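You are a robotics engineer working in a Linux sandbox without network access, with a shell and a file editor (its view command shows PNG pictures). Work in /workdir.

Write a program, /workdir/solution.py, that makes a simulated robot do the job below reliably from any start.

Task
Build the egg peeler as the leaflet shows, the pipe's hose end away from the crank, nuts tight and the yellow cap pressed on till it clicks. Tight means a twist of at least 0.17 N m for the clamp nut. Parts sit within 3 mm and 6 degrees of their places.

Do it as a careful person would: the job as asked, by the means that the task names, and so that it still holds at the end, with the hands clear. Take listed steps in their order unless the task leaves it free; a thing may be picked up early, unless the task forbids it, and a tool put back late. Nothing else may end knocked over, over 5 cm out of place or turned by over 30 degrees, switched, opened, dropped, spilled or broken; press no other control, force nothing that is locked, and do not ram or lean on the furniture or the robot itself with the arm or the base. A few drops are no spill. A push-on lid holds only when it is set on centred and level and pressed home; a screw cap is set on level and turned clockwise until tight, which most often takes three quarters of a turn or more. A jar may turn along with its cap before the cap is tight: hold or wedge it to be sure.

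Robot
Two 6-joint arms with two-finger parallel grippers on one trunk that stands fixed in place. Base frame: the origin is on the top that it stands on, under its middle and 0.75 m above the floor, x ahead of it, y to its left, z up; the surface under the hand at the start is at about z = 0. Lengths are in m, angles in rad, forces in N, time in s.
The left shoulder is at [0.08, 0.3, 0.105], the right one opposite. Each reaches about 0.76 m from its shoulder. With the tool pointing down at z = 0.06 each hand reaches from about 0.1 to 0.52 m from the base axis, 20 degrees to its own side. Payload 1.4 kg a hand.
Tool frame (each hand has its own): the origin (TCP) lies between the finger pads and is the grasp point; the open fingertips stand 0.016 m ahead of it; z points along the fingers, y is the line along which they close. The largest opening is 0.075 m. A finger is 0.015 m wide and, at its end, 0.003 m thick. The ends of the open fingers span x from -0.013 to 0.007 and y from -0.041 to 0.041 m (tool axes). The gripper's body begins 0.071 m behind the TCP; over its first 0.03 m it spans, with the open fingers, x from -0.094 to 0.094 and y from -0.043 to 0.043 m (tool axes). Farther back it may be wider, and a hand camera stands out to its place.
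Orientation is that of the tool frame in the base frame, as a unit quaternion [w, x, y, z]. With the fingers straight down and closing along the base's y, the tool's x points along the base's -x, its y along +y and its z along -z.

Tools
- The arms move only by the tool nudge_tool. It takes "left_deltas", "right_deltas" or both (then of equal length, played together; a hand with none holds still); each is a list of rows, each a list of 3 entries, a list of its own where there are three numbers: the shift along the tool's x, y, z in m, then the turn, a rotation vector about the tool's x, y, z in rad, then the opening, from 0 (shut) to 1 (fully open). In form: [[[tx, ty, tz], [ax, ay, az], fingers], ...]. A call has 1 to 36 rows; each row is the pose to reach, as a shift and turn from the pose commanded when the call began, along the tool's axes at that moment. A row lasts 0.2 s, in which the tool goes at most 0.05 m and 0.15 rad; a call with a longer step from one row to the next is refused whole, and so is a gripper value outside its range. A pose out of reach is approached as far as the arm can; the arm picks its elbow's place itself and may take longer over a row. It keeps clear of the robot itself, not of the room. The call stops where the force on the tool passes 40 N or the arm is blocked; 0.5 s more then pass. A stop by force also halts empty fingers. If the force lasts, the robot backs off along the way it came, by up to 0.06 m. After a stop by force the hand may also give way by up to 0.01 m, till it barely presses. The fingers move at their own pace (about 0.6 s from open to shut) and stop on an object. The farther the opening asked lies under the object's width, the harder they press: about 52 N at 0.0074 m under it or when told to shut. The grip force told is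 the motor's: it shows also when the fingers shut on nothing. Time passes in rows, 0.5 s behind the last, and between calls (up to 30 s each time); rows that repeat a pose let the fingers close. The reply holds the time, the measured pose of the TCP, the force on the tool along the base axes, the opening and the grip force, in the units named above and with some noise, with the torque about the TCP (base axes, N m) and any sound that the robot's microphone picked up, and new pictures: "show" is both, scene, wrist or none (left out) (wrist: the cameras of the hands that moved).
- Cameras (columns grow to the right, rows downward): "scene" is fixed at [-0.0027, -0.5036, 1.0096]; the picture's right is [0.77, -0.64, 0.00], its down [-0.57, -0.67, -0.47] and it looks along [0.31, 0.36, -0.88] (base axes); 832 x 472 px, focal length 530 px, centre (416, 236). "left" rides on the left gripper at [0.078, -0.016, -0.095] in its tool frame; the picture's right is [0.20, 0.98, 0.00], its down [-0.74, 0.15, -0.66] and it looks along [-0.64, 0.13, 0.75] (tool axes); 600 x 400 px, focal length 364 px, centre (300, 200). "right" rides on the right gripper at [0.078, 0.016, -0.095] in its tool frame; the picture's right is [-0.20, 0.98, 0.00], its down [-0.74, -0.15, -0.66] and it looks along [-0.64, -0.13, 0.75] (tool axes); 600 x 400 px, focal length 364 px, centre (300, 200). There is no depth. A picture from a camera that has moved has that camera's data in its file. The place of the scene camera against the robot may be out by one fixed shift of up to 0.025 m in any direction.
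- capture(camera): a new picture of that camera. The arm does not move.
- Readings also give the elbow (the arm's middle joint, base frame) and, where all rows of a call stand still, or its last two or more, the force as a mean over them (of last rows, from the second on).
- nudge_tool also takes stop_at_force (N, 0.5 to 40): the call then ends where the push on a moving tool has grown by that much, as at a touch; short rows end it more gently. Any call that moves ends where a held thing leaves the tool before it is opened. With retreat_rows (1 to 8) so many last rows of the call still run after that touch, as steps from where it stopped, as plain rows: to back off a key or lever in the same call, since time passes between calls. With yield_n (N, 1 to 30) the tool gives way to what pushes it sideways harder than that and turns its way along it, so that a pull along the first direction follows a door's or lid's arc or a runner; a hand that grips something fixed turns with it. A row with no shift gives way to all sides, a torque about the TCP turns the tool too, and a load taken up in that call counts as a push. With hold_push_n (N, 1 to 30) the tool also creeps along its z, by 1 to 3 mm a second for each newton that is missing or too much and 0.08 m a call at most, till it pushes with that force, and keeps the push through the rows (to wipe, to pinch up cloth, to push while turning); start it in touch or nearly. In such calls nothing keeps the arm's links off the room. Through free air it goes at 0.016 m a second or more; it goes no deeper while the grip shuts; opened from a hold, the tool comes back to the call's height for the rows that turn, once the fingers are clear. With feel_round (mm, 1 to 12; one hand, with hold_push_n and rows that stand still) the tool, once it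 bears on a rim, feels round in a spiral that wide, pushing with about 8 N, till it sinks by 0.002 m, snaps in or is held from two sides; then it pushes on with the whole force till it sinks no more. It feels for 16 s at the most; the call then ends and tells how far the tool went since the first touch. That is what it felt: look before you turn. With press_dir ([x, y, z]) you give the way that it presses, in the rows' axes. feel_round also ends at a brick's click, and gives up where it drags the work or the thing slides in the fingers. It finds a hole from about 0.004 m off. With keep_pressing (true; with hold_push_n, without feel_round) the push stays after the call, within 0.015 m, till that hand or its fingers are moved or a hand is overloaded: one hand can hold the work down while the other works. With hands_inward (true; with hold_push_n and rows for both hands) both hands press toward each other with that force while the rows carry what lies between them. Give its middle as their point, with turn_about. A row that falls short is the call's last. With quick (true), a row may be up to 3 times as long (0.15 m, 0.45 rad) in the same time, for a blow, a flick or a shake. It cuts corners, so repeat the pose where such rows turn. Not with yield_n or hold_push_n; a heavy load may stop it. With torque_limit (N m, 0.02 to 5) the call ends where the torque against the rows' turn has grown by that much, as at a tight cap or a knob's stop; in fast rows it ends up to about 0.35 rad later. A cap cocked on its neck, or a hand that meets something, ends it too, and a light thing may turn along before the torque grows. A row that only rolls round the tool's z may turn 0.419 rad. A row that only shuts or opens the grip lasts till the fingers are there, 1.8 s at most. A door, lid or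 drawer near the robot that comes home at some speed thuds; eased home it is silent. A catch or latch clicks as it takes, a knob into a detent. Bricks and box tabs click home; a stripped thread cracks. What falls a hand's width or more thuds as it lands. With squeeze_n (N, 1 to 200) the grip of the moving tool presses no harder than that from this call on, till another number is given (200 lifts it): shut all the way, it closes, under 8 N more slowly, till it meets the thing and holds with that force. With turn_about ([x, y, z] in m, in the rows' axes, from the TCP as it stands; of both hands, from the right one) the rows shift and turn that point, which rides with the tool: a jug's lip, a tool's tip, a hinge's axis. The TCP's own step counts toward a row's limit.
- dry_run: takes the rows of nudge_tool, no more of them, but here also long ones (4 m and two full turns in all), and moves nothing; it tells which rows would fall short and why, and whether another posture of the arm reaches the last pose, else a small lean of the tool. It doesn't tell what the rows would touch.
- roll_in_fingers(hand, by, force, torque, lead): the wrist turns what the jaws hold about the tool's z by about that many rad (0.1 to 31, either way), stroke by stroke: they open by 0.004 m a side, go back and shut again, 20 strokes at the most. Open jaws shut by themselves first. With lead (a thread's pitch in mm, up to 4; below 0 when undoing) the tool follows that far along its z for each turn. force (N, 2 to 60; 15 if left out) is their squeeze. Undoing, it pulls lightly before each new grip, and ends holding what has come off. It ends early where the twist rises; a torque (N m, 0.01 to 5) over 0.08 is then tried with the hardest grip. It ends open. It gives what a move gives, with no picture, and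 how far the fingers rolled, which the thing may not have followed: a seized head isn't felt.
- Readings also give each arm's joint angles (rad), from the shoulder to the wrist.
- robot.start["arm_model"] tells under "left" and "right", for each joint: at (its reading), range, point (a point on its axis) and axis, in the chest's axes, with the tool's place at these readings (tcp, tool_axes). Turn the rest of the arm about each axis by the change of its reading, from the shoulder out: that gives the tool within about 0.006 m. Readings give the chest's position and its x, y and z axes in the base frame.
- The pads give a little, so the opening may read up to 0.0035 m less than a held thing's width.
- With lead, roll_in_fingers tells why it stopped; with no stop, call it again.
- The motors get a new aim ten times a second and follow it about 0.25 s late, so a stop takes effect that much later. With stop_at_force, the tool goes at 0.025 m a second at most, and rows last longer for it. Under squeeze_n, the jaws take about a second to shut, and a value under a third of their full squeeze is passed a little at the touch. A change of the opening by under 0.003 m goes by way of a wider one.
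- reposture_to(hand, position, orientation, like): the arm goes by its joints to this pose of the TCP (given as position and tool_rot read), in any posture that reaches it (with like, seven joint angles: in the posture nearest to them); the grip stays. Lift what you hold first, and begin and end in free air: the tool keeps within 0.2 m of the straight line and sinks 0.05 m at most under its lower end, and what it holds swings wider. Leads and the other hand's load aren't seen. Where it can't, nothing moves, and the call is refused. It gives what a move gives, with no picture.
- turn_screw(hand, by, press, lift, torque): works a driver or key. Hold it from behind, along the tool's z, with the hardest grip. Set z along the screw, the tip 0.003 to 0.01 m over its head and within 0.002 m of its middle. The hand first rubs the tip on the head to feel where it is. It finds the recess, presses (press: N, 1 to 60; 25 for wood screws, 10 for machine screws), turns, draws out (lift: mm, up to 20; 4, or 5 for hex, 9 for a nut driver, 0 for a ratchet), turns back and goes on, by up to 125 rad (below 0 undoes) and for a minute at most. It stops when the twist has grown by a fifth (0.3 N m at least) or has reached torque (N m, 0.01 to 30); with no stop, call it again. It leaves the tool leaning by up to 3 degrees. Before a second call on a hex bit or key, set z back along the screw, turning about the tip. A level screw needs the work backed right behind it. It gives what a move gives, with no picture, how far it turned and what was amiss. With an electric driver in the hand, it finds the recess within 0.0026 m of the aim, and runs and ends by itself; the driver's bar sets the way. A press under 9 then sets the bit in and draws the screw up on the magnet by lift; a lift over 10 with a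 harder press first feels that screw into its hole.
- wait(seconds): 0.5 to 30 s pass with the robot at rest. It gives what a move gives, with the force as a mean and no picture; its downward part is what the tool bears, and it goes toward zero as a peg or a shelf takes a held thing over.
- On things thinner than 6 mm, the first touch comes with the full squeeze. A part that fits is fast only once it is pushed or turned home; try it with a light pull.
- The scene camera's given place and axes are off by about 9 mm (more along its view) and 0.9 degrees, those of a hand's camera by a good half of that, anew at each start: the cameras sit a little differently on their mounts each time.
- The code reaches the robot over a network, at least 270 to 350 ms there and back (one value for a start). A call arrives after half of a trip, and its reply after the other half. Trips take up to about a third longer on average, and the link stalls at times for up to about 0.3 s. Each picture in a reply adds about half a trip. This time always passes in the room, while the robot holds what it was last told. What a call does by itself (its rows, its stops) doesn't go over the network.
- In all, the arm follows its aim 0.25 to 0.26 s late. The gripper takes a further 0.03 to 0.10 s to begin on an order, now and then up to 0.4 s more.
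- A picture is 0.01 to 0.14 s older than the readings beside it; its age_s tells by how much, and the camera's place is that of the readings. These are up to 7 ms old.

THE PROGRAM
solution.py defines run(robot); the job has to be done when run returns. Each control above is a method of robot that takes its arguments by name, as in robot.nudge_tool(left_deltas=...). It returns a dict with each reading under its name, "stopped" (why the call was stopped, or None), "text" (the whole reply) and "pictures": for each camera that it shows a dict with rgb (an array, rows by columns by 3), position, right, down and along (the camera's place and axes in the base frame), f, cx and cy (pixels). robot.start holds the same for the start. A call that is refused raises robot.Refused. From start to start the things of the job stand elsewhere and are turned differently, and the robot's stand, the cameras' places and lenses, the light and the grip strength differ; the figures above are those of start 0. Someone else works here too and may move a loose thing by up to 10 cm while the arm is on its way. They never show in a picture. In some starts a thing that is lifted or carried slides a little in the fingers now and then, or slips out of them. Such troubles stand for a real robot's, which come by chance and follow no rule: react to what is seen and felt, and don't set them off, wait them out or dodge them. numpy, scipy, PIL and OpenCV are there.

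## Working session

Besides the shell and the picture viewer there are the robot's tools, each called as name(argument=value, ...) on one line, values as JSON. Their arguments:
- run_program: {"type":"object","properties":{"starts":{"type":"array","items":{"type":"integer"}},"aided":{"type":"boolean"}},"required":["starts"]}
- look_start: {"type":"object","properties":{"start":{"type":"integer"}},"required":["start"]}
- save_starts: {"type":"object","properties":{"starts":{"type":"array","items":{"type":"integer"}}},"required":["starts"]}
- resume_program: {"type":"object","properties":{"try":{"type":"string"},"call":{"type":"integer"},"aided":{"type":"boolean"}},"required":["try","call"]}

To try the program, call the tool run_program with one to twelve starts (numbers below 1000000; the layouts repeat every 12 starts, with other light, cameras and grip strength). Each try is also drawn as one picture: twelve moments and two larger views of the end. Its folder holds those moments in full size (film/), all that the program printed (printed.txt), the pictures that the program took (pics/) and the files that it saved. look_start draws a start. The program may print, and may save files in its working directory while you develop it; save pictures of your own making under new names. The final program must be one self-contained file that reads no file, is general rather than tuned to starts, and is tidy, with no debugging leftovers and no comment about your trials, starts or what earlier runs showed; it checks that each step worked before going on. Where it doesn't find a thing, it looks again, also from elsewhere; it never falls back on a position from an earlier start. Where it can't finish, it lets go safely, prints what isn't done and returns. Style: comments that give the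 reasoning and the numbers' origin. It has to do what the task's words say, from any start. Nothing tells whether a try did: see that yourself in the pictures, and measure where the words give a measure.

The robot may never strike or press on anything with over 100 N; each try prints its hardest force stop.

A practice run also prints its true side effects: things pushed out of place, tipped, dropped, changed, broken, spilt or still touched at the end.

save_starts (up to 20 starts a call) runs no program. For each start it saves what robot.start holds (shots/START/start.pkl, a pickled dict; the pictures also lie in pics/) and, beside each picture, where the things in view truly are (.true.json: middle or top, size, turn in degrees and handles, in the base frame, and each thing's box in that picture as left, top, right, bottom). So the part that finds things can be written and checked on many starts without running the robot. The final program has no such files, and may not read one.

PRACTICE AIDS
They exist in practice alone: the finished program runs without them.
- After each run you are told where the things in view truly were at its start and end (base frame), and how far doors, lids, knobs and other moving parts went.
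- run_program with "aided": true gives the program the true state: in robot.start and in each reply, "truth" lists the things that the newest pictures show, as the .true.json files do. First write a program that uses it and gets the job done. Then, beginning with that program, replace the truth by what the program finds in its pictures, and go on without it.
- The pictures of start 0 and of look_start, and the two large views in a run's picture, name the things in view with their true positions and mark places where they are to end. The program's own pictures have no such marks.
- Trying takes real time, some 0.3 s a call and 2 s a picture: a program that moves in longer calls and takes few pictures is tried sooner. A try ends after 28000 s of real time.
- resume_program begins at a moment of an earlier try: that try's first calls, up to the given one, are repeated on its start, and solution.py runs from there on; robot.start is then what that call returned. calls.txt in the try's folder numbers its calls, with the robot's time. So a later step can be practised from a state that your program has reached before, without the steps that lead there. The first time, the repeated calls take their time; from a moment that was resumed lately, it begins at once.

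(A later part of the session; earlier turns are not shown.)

View /tmp/l.png

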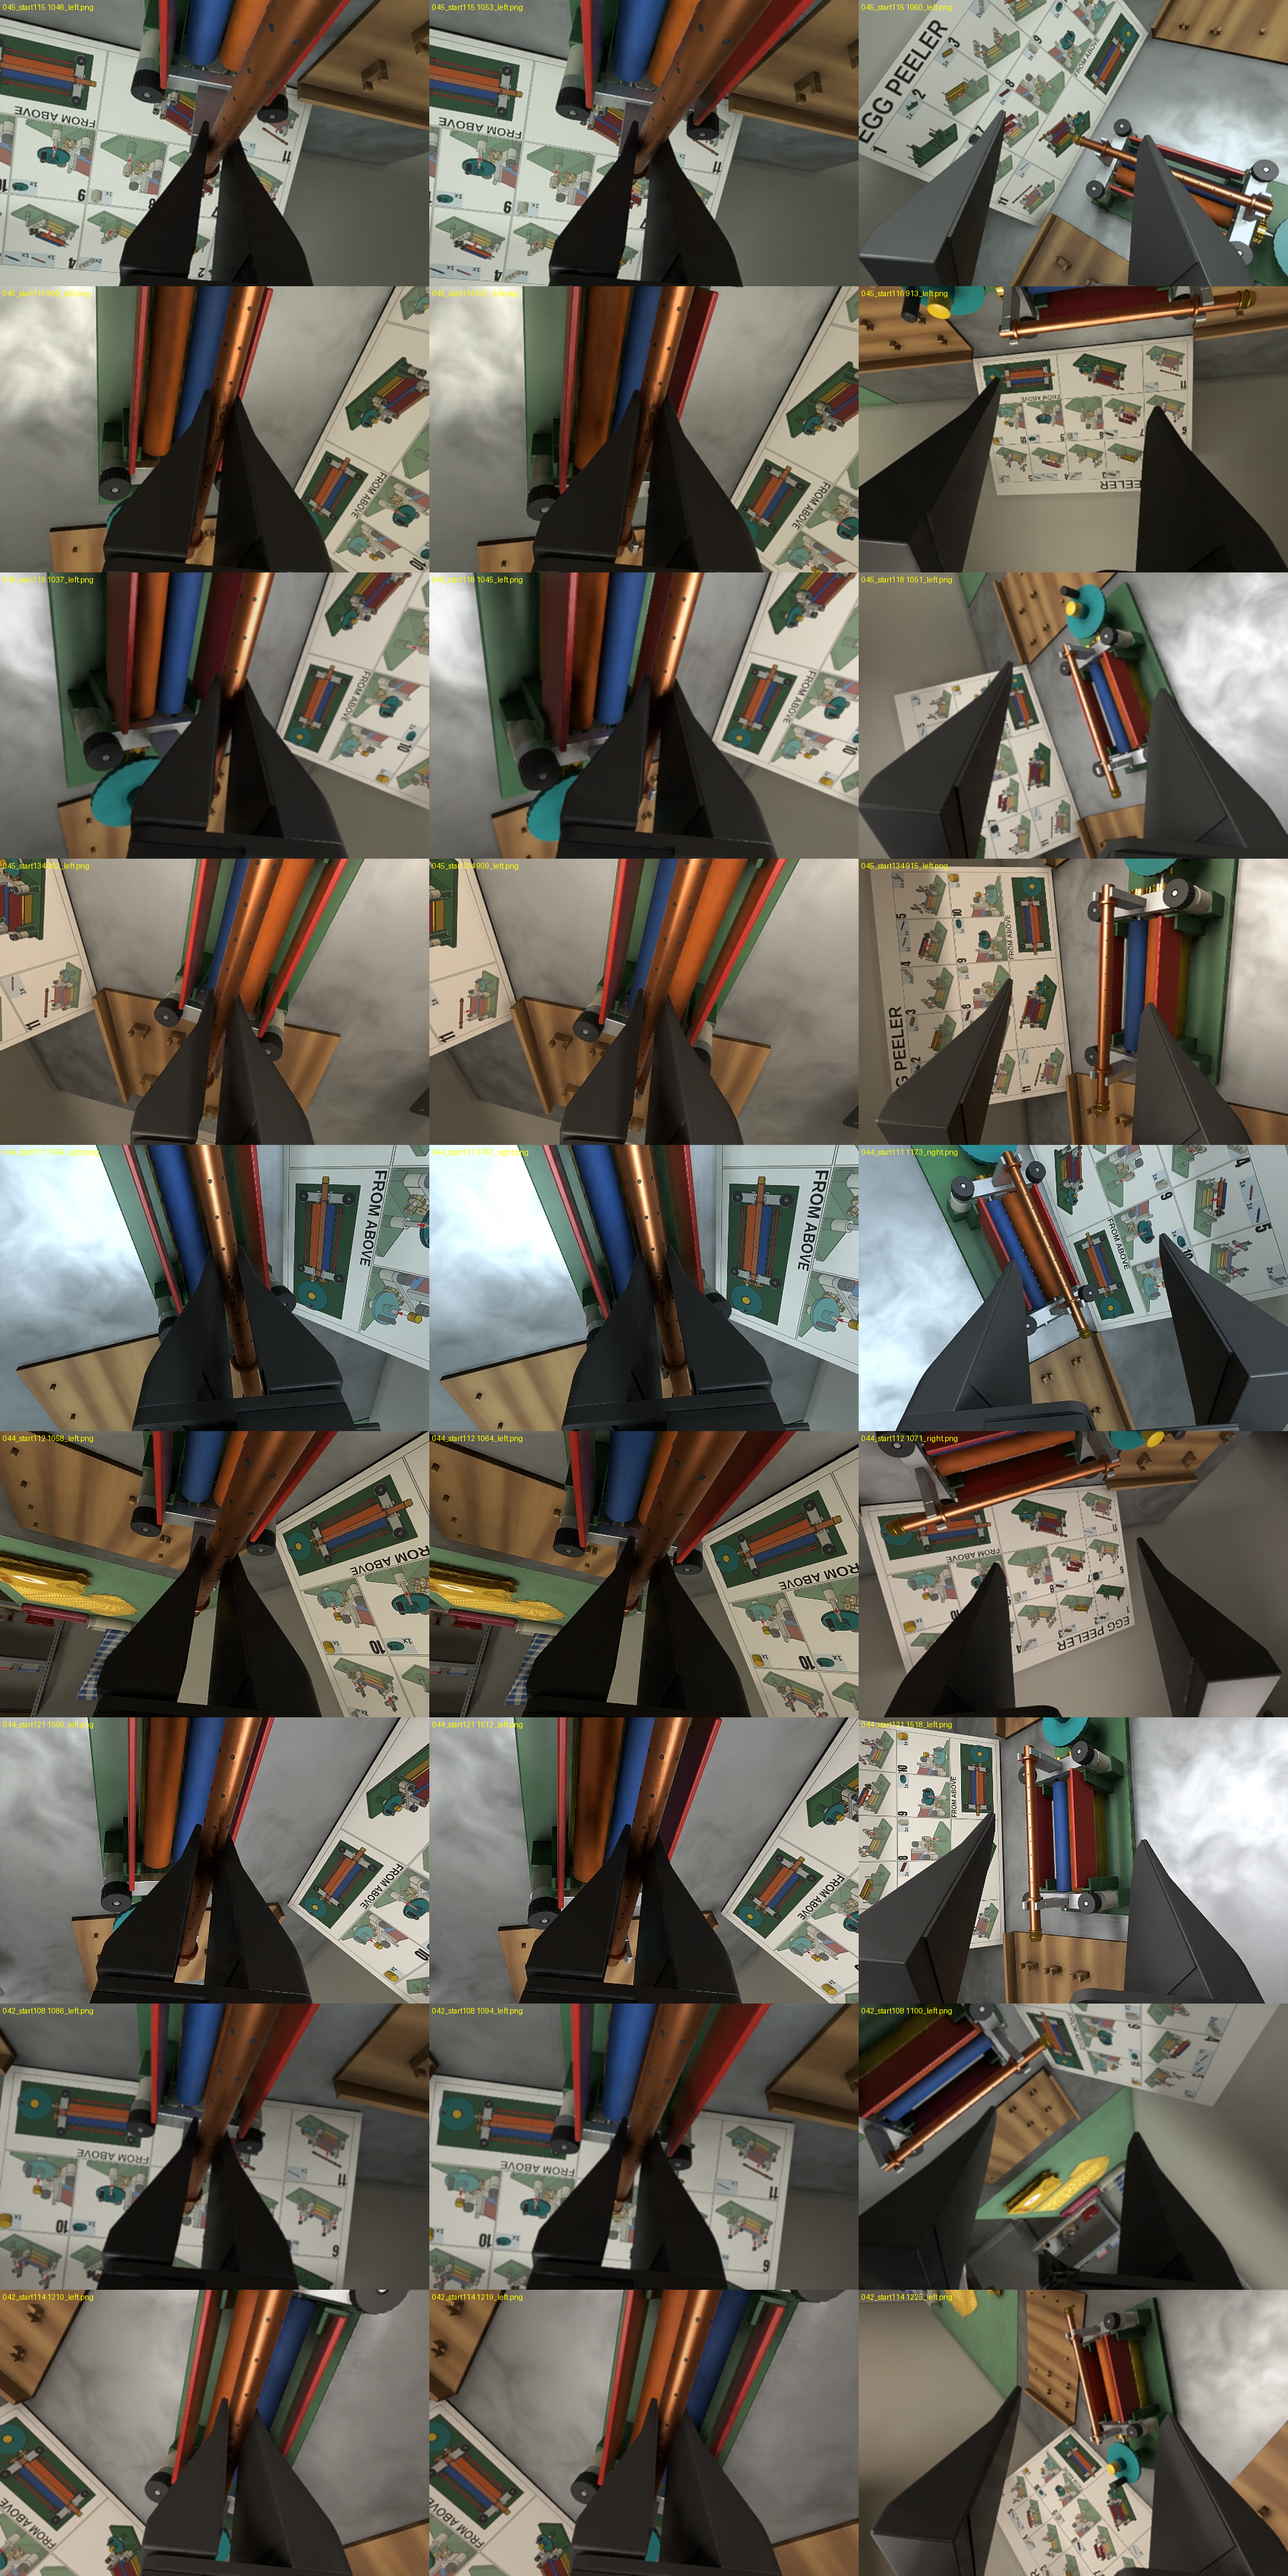

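View /tmp/c.png

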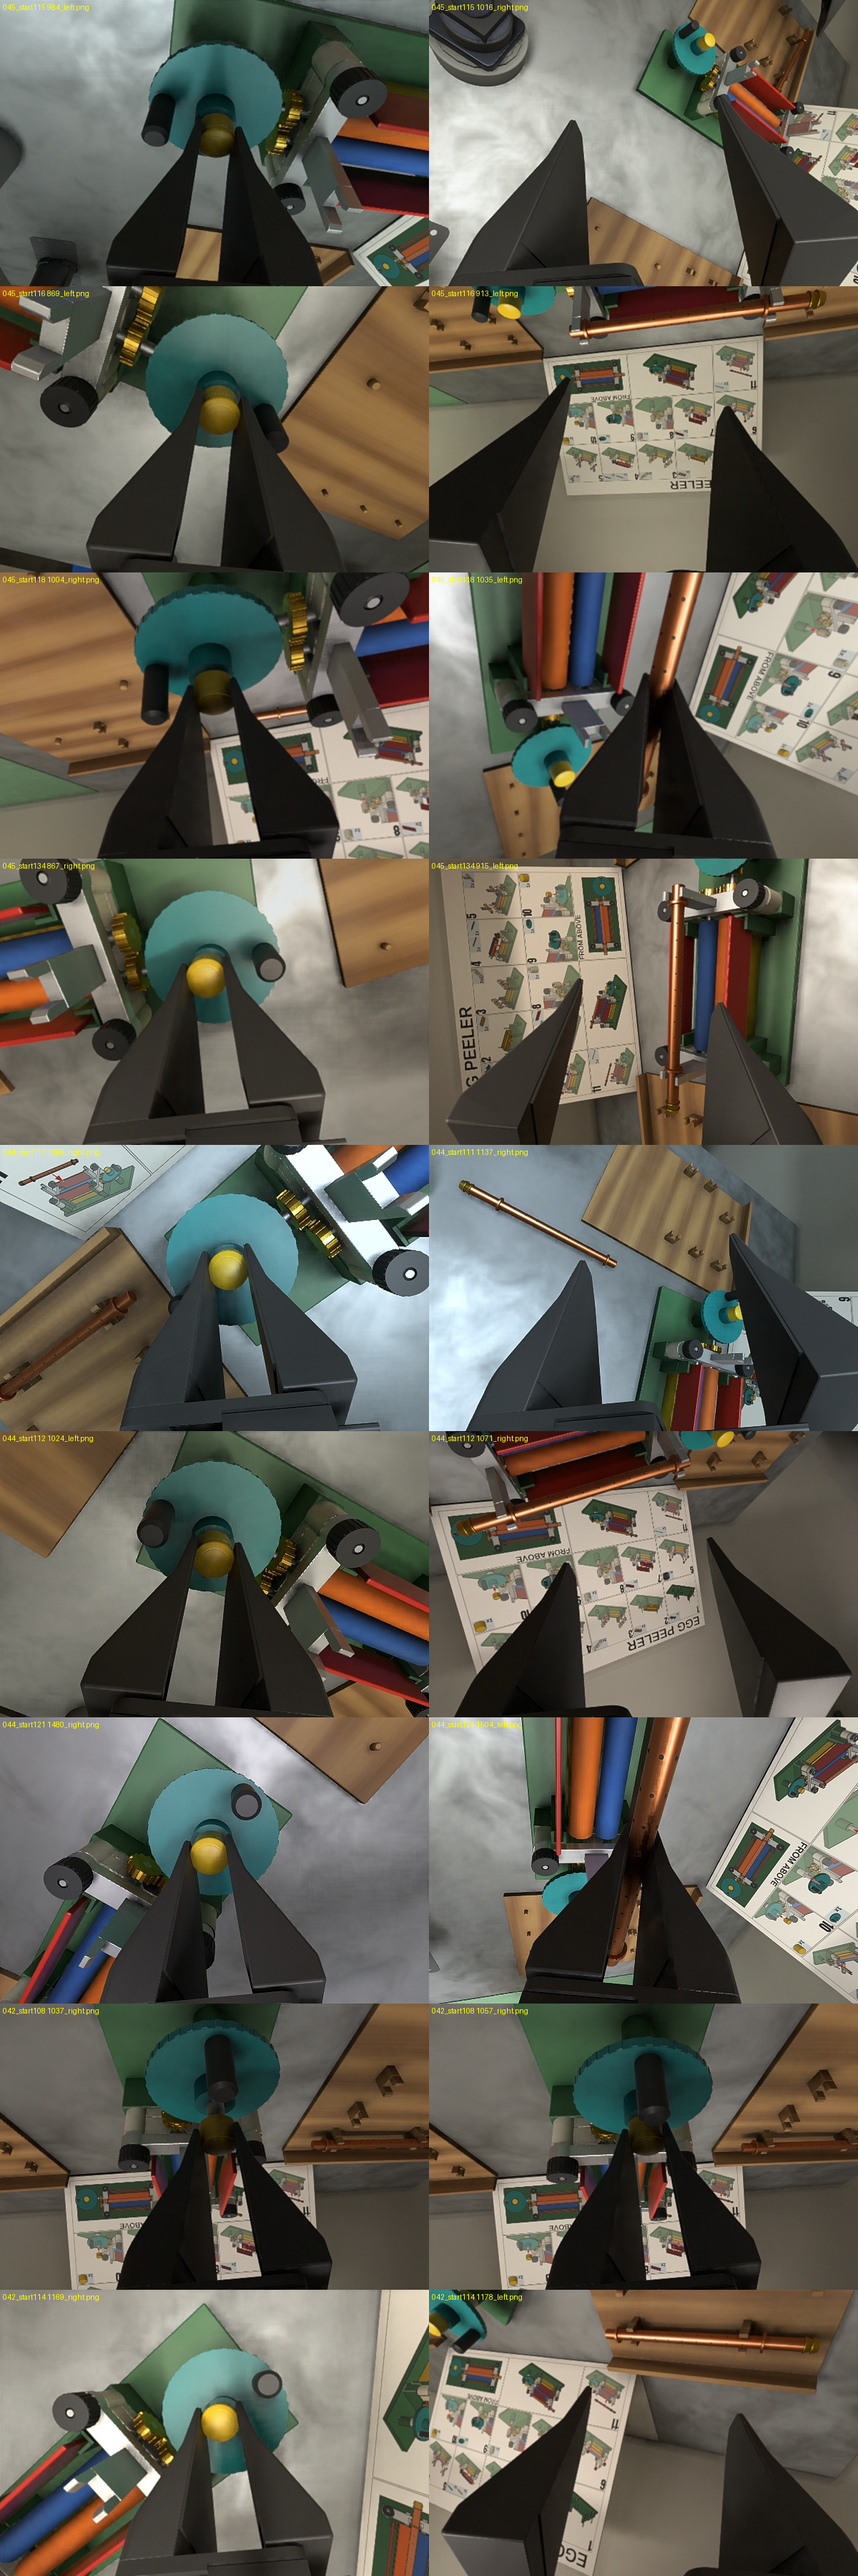

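```bash
cd /workdir; cmp solution.py final_045.py && echo same; grep -n -i "note(\|open(\|pickle\|truth" solution.py | head
```

```text
same
```

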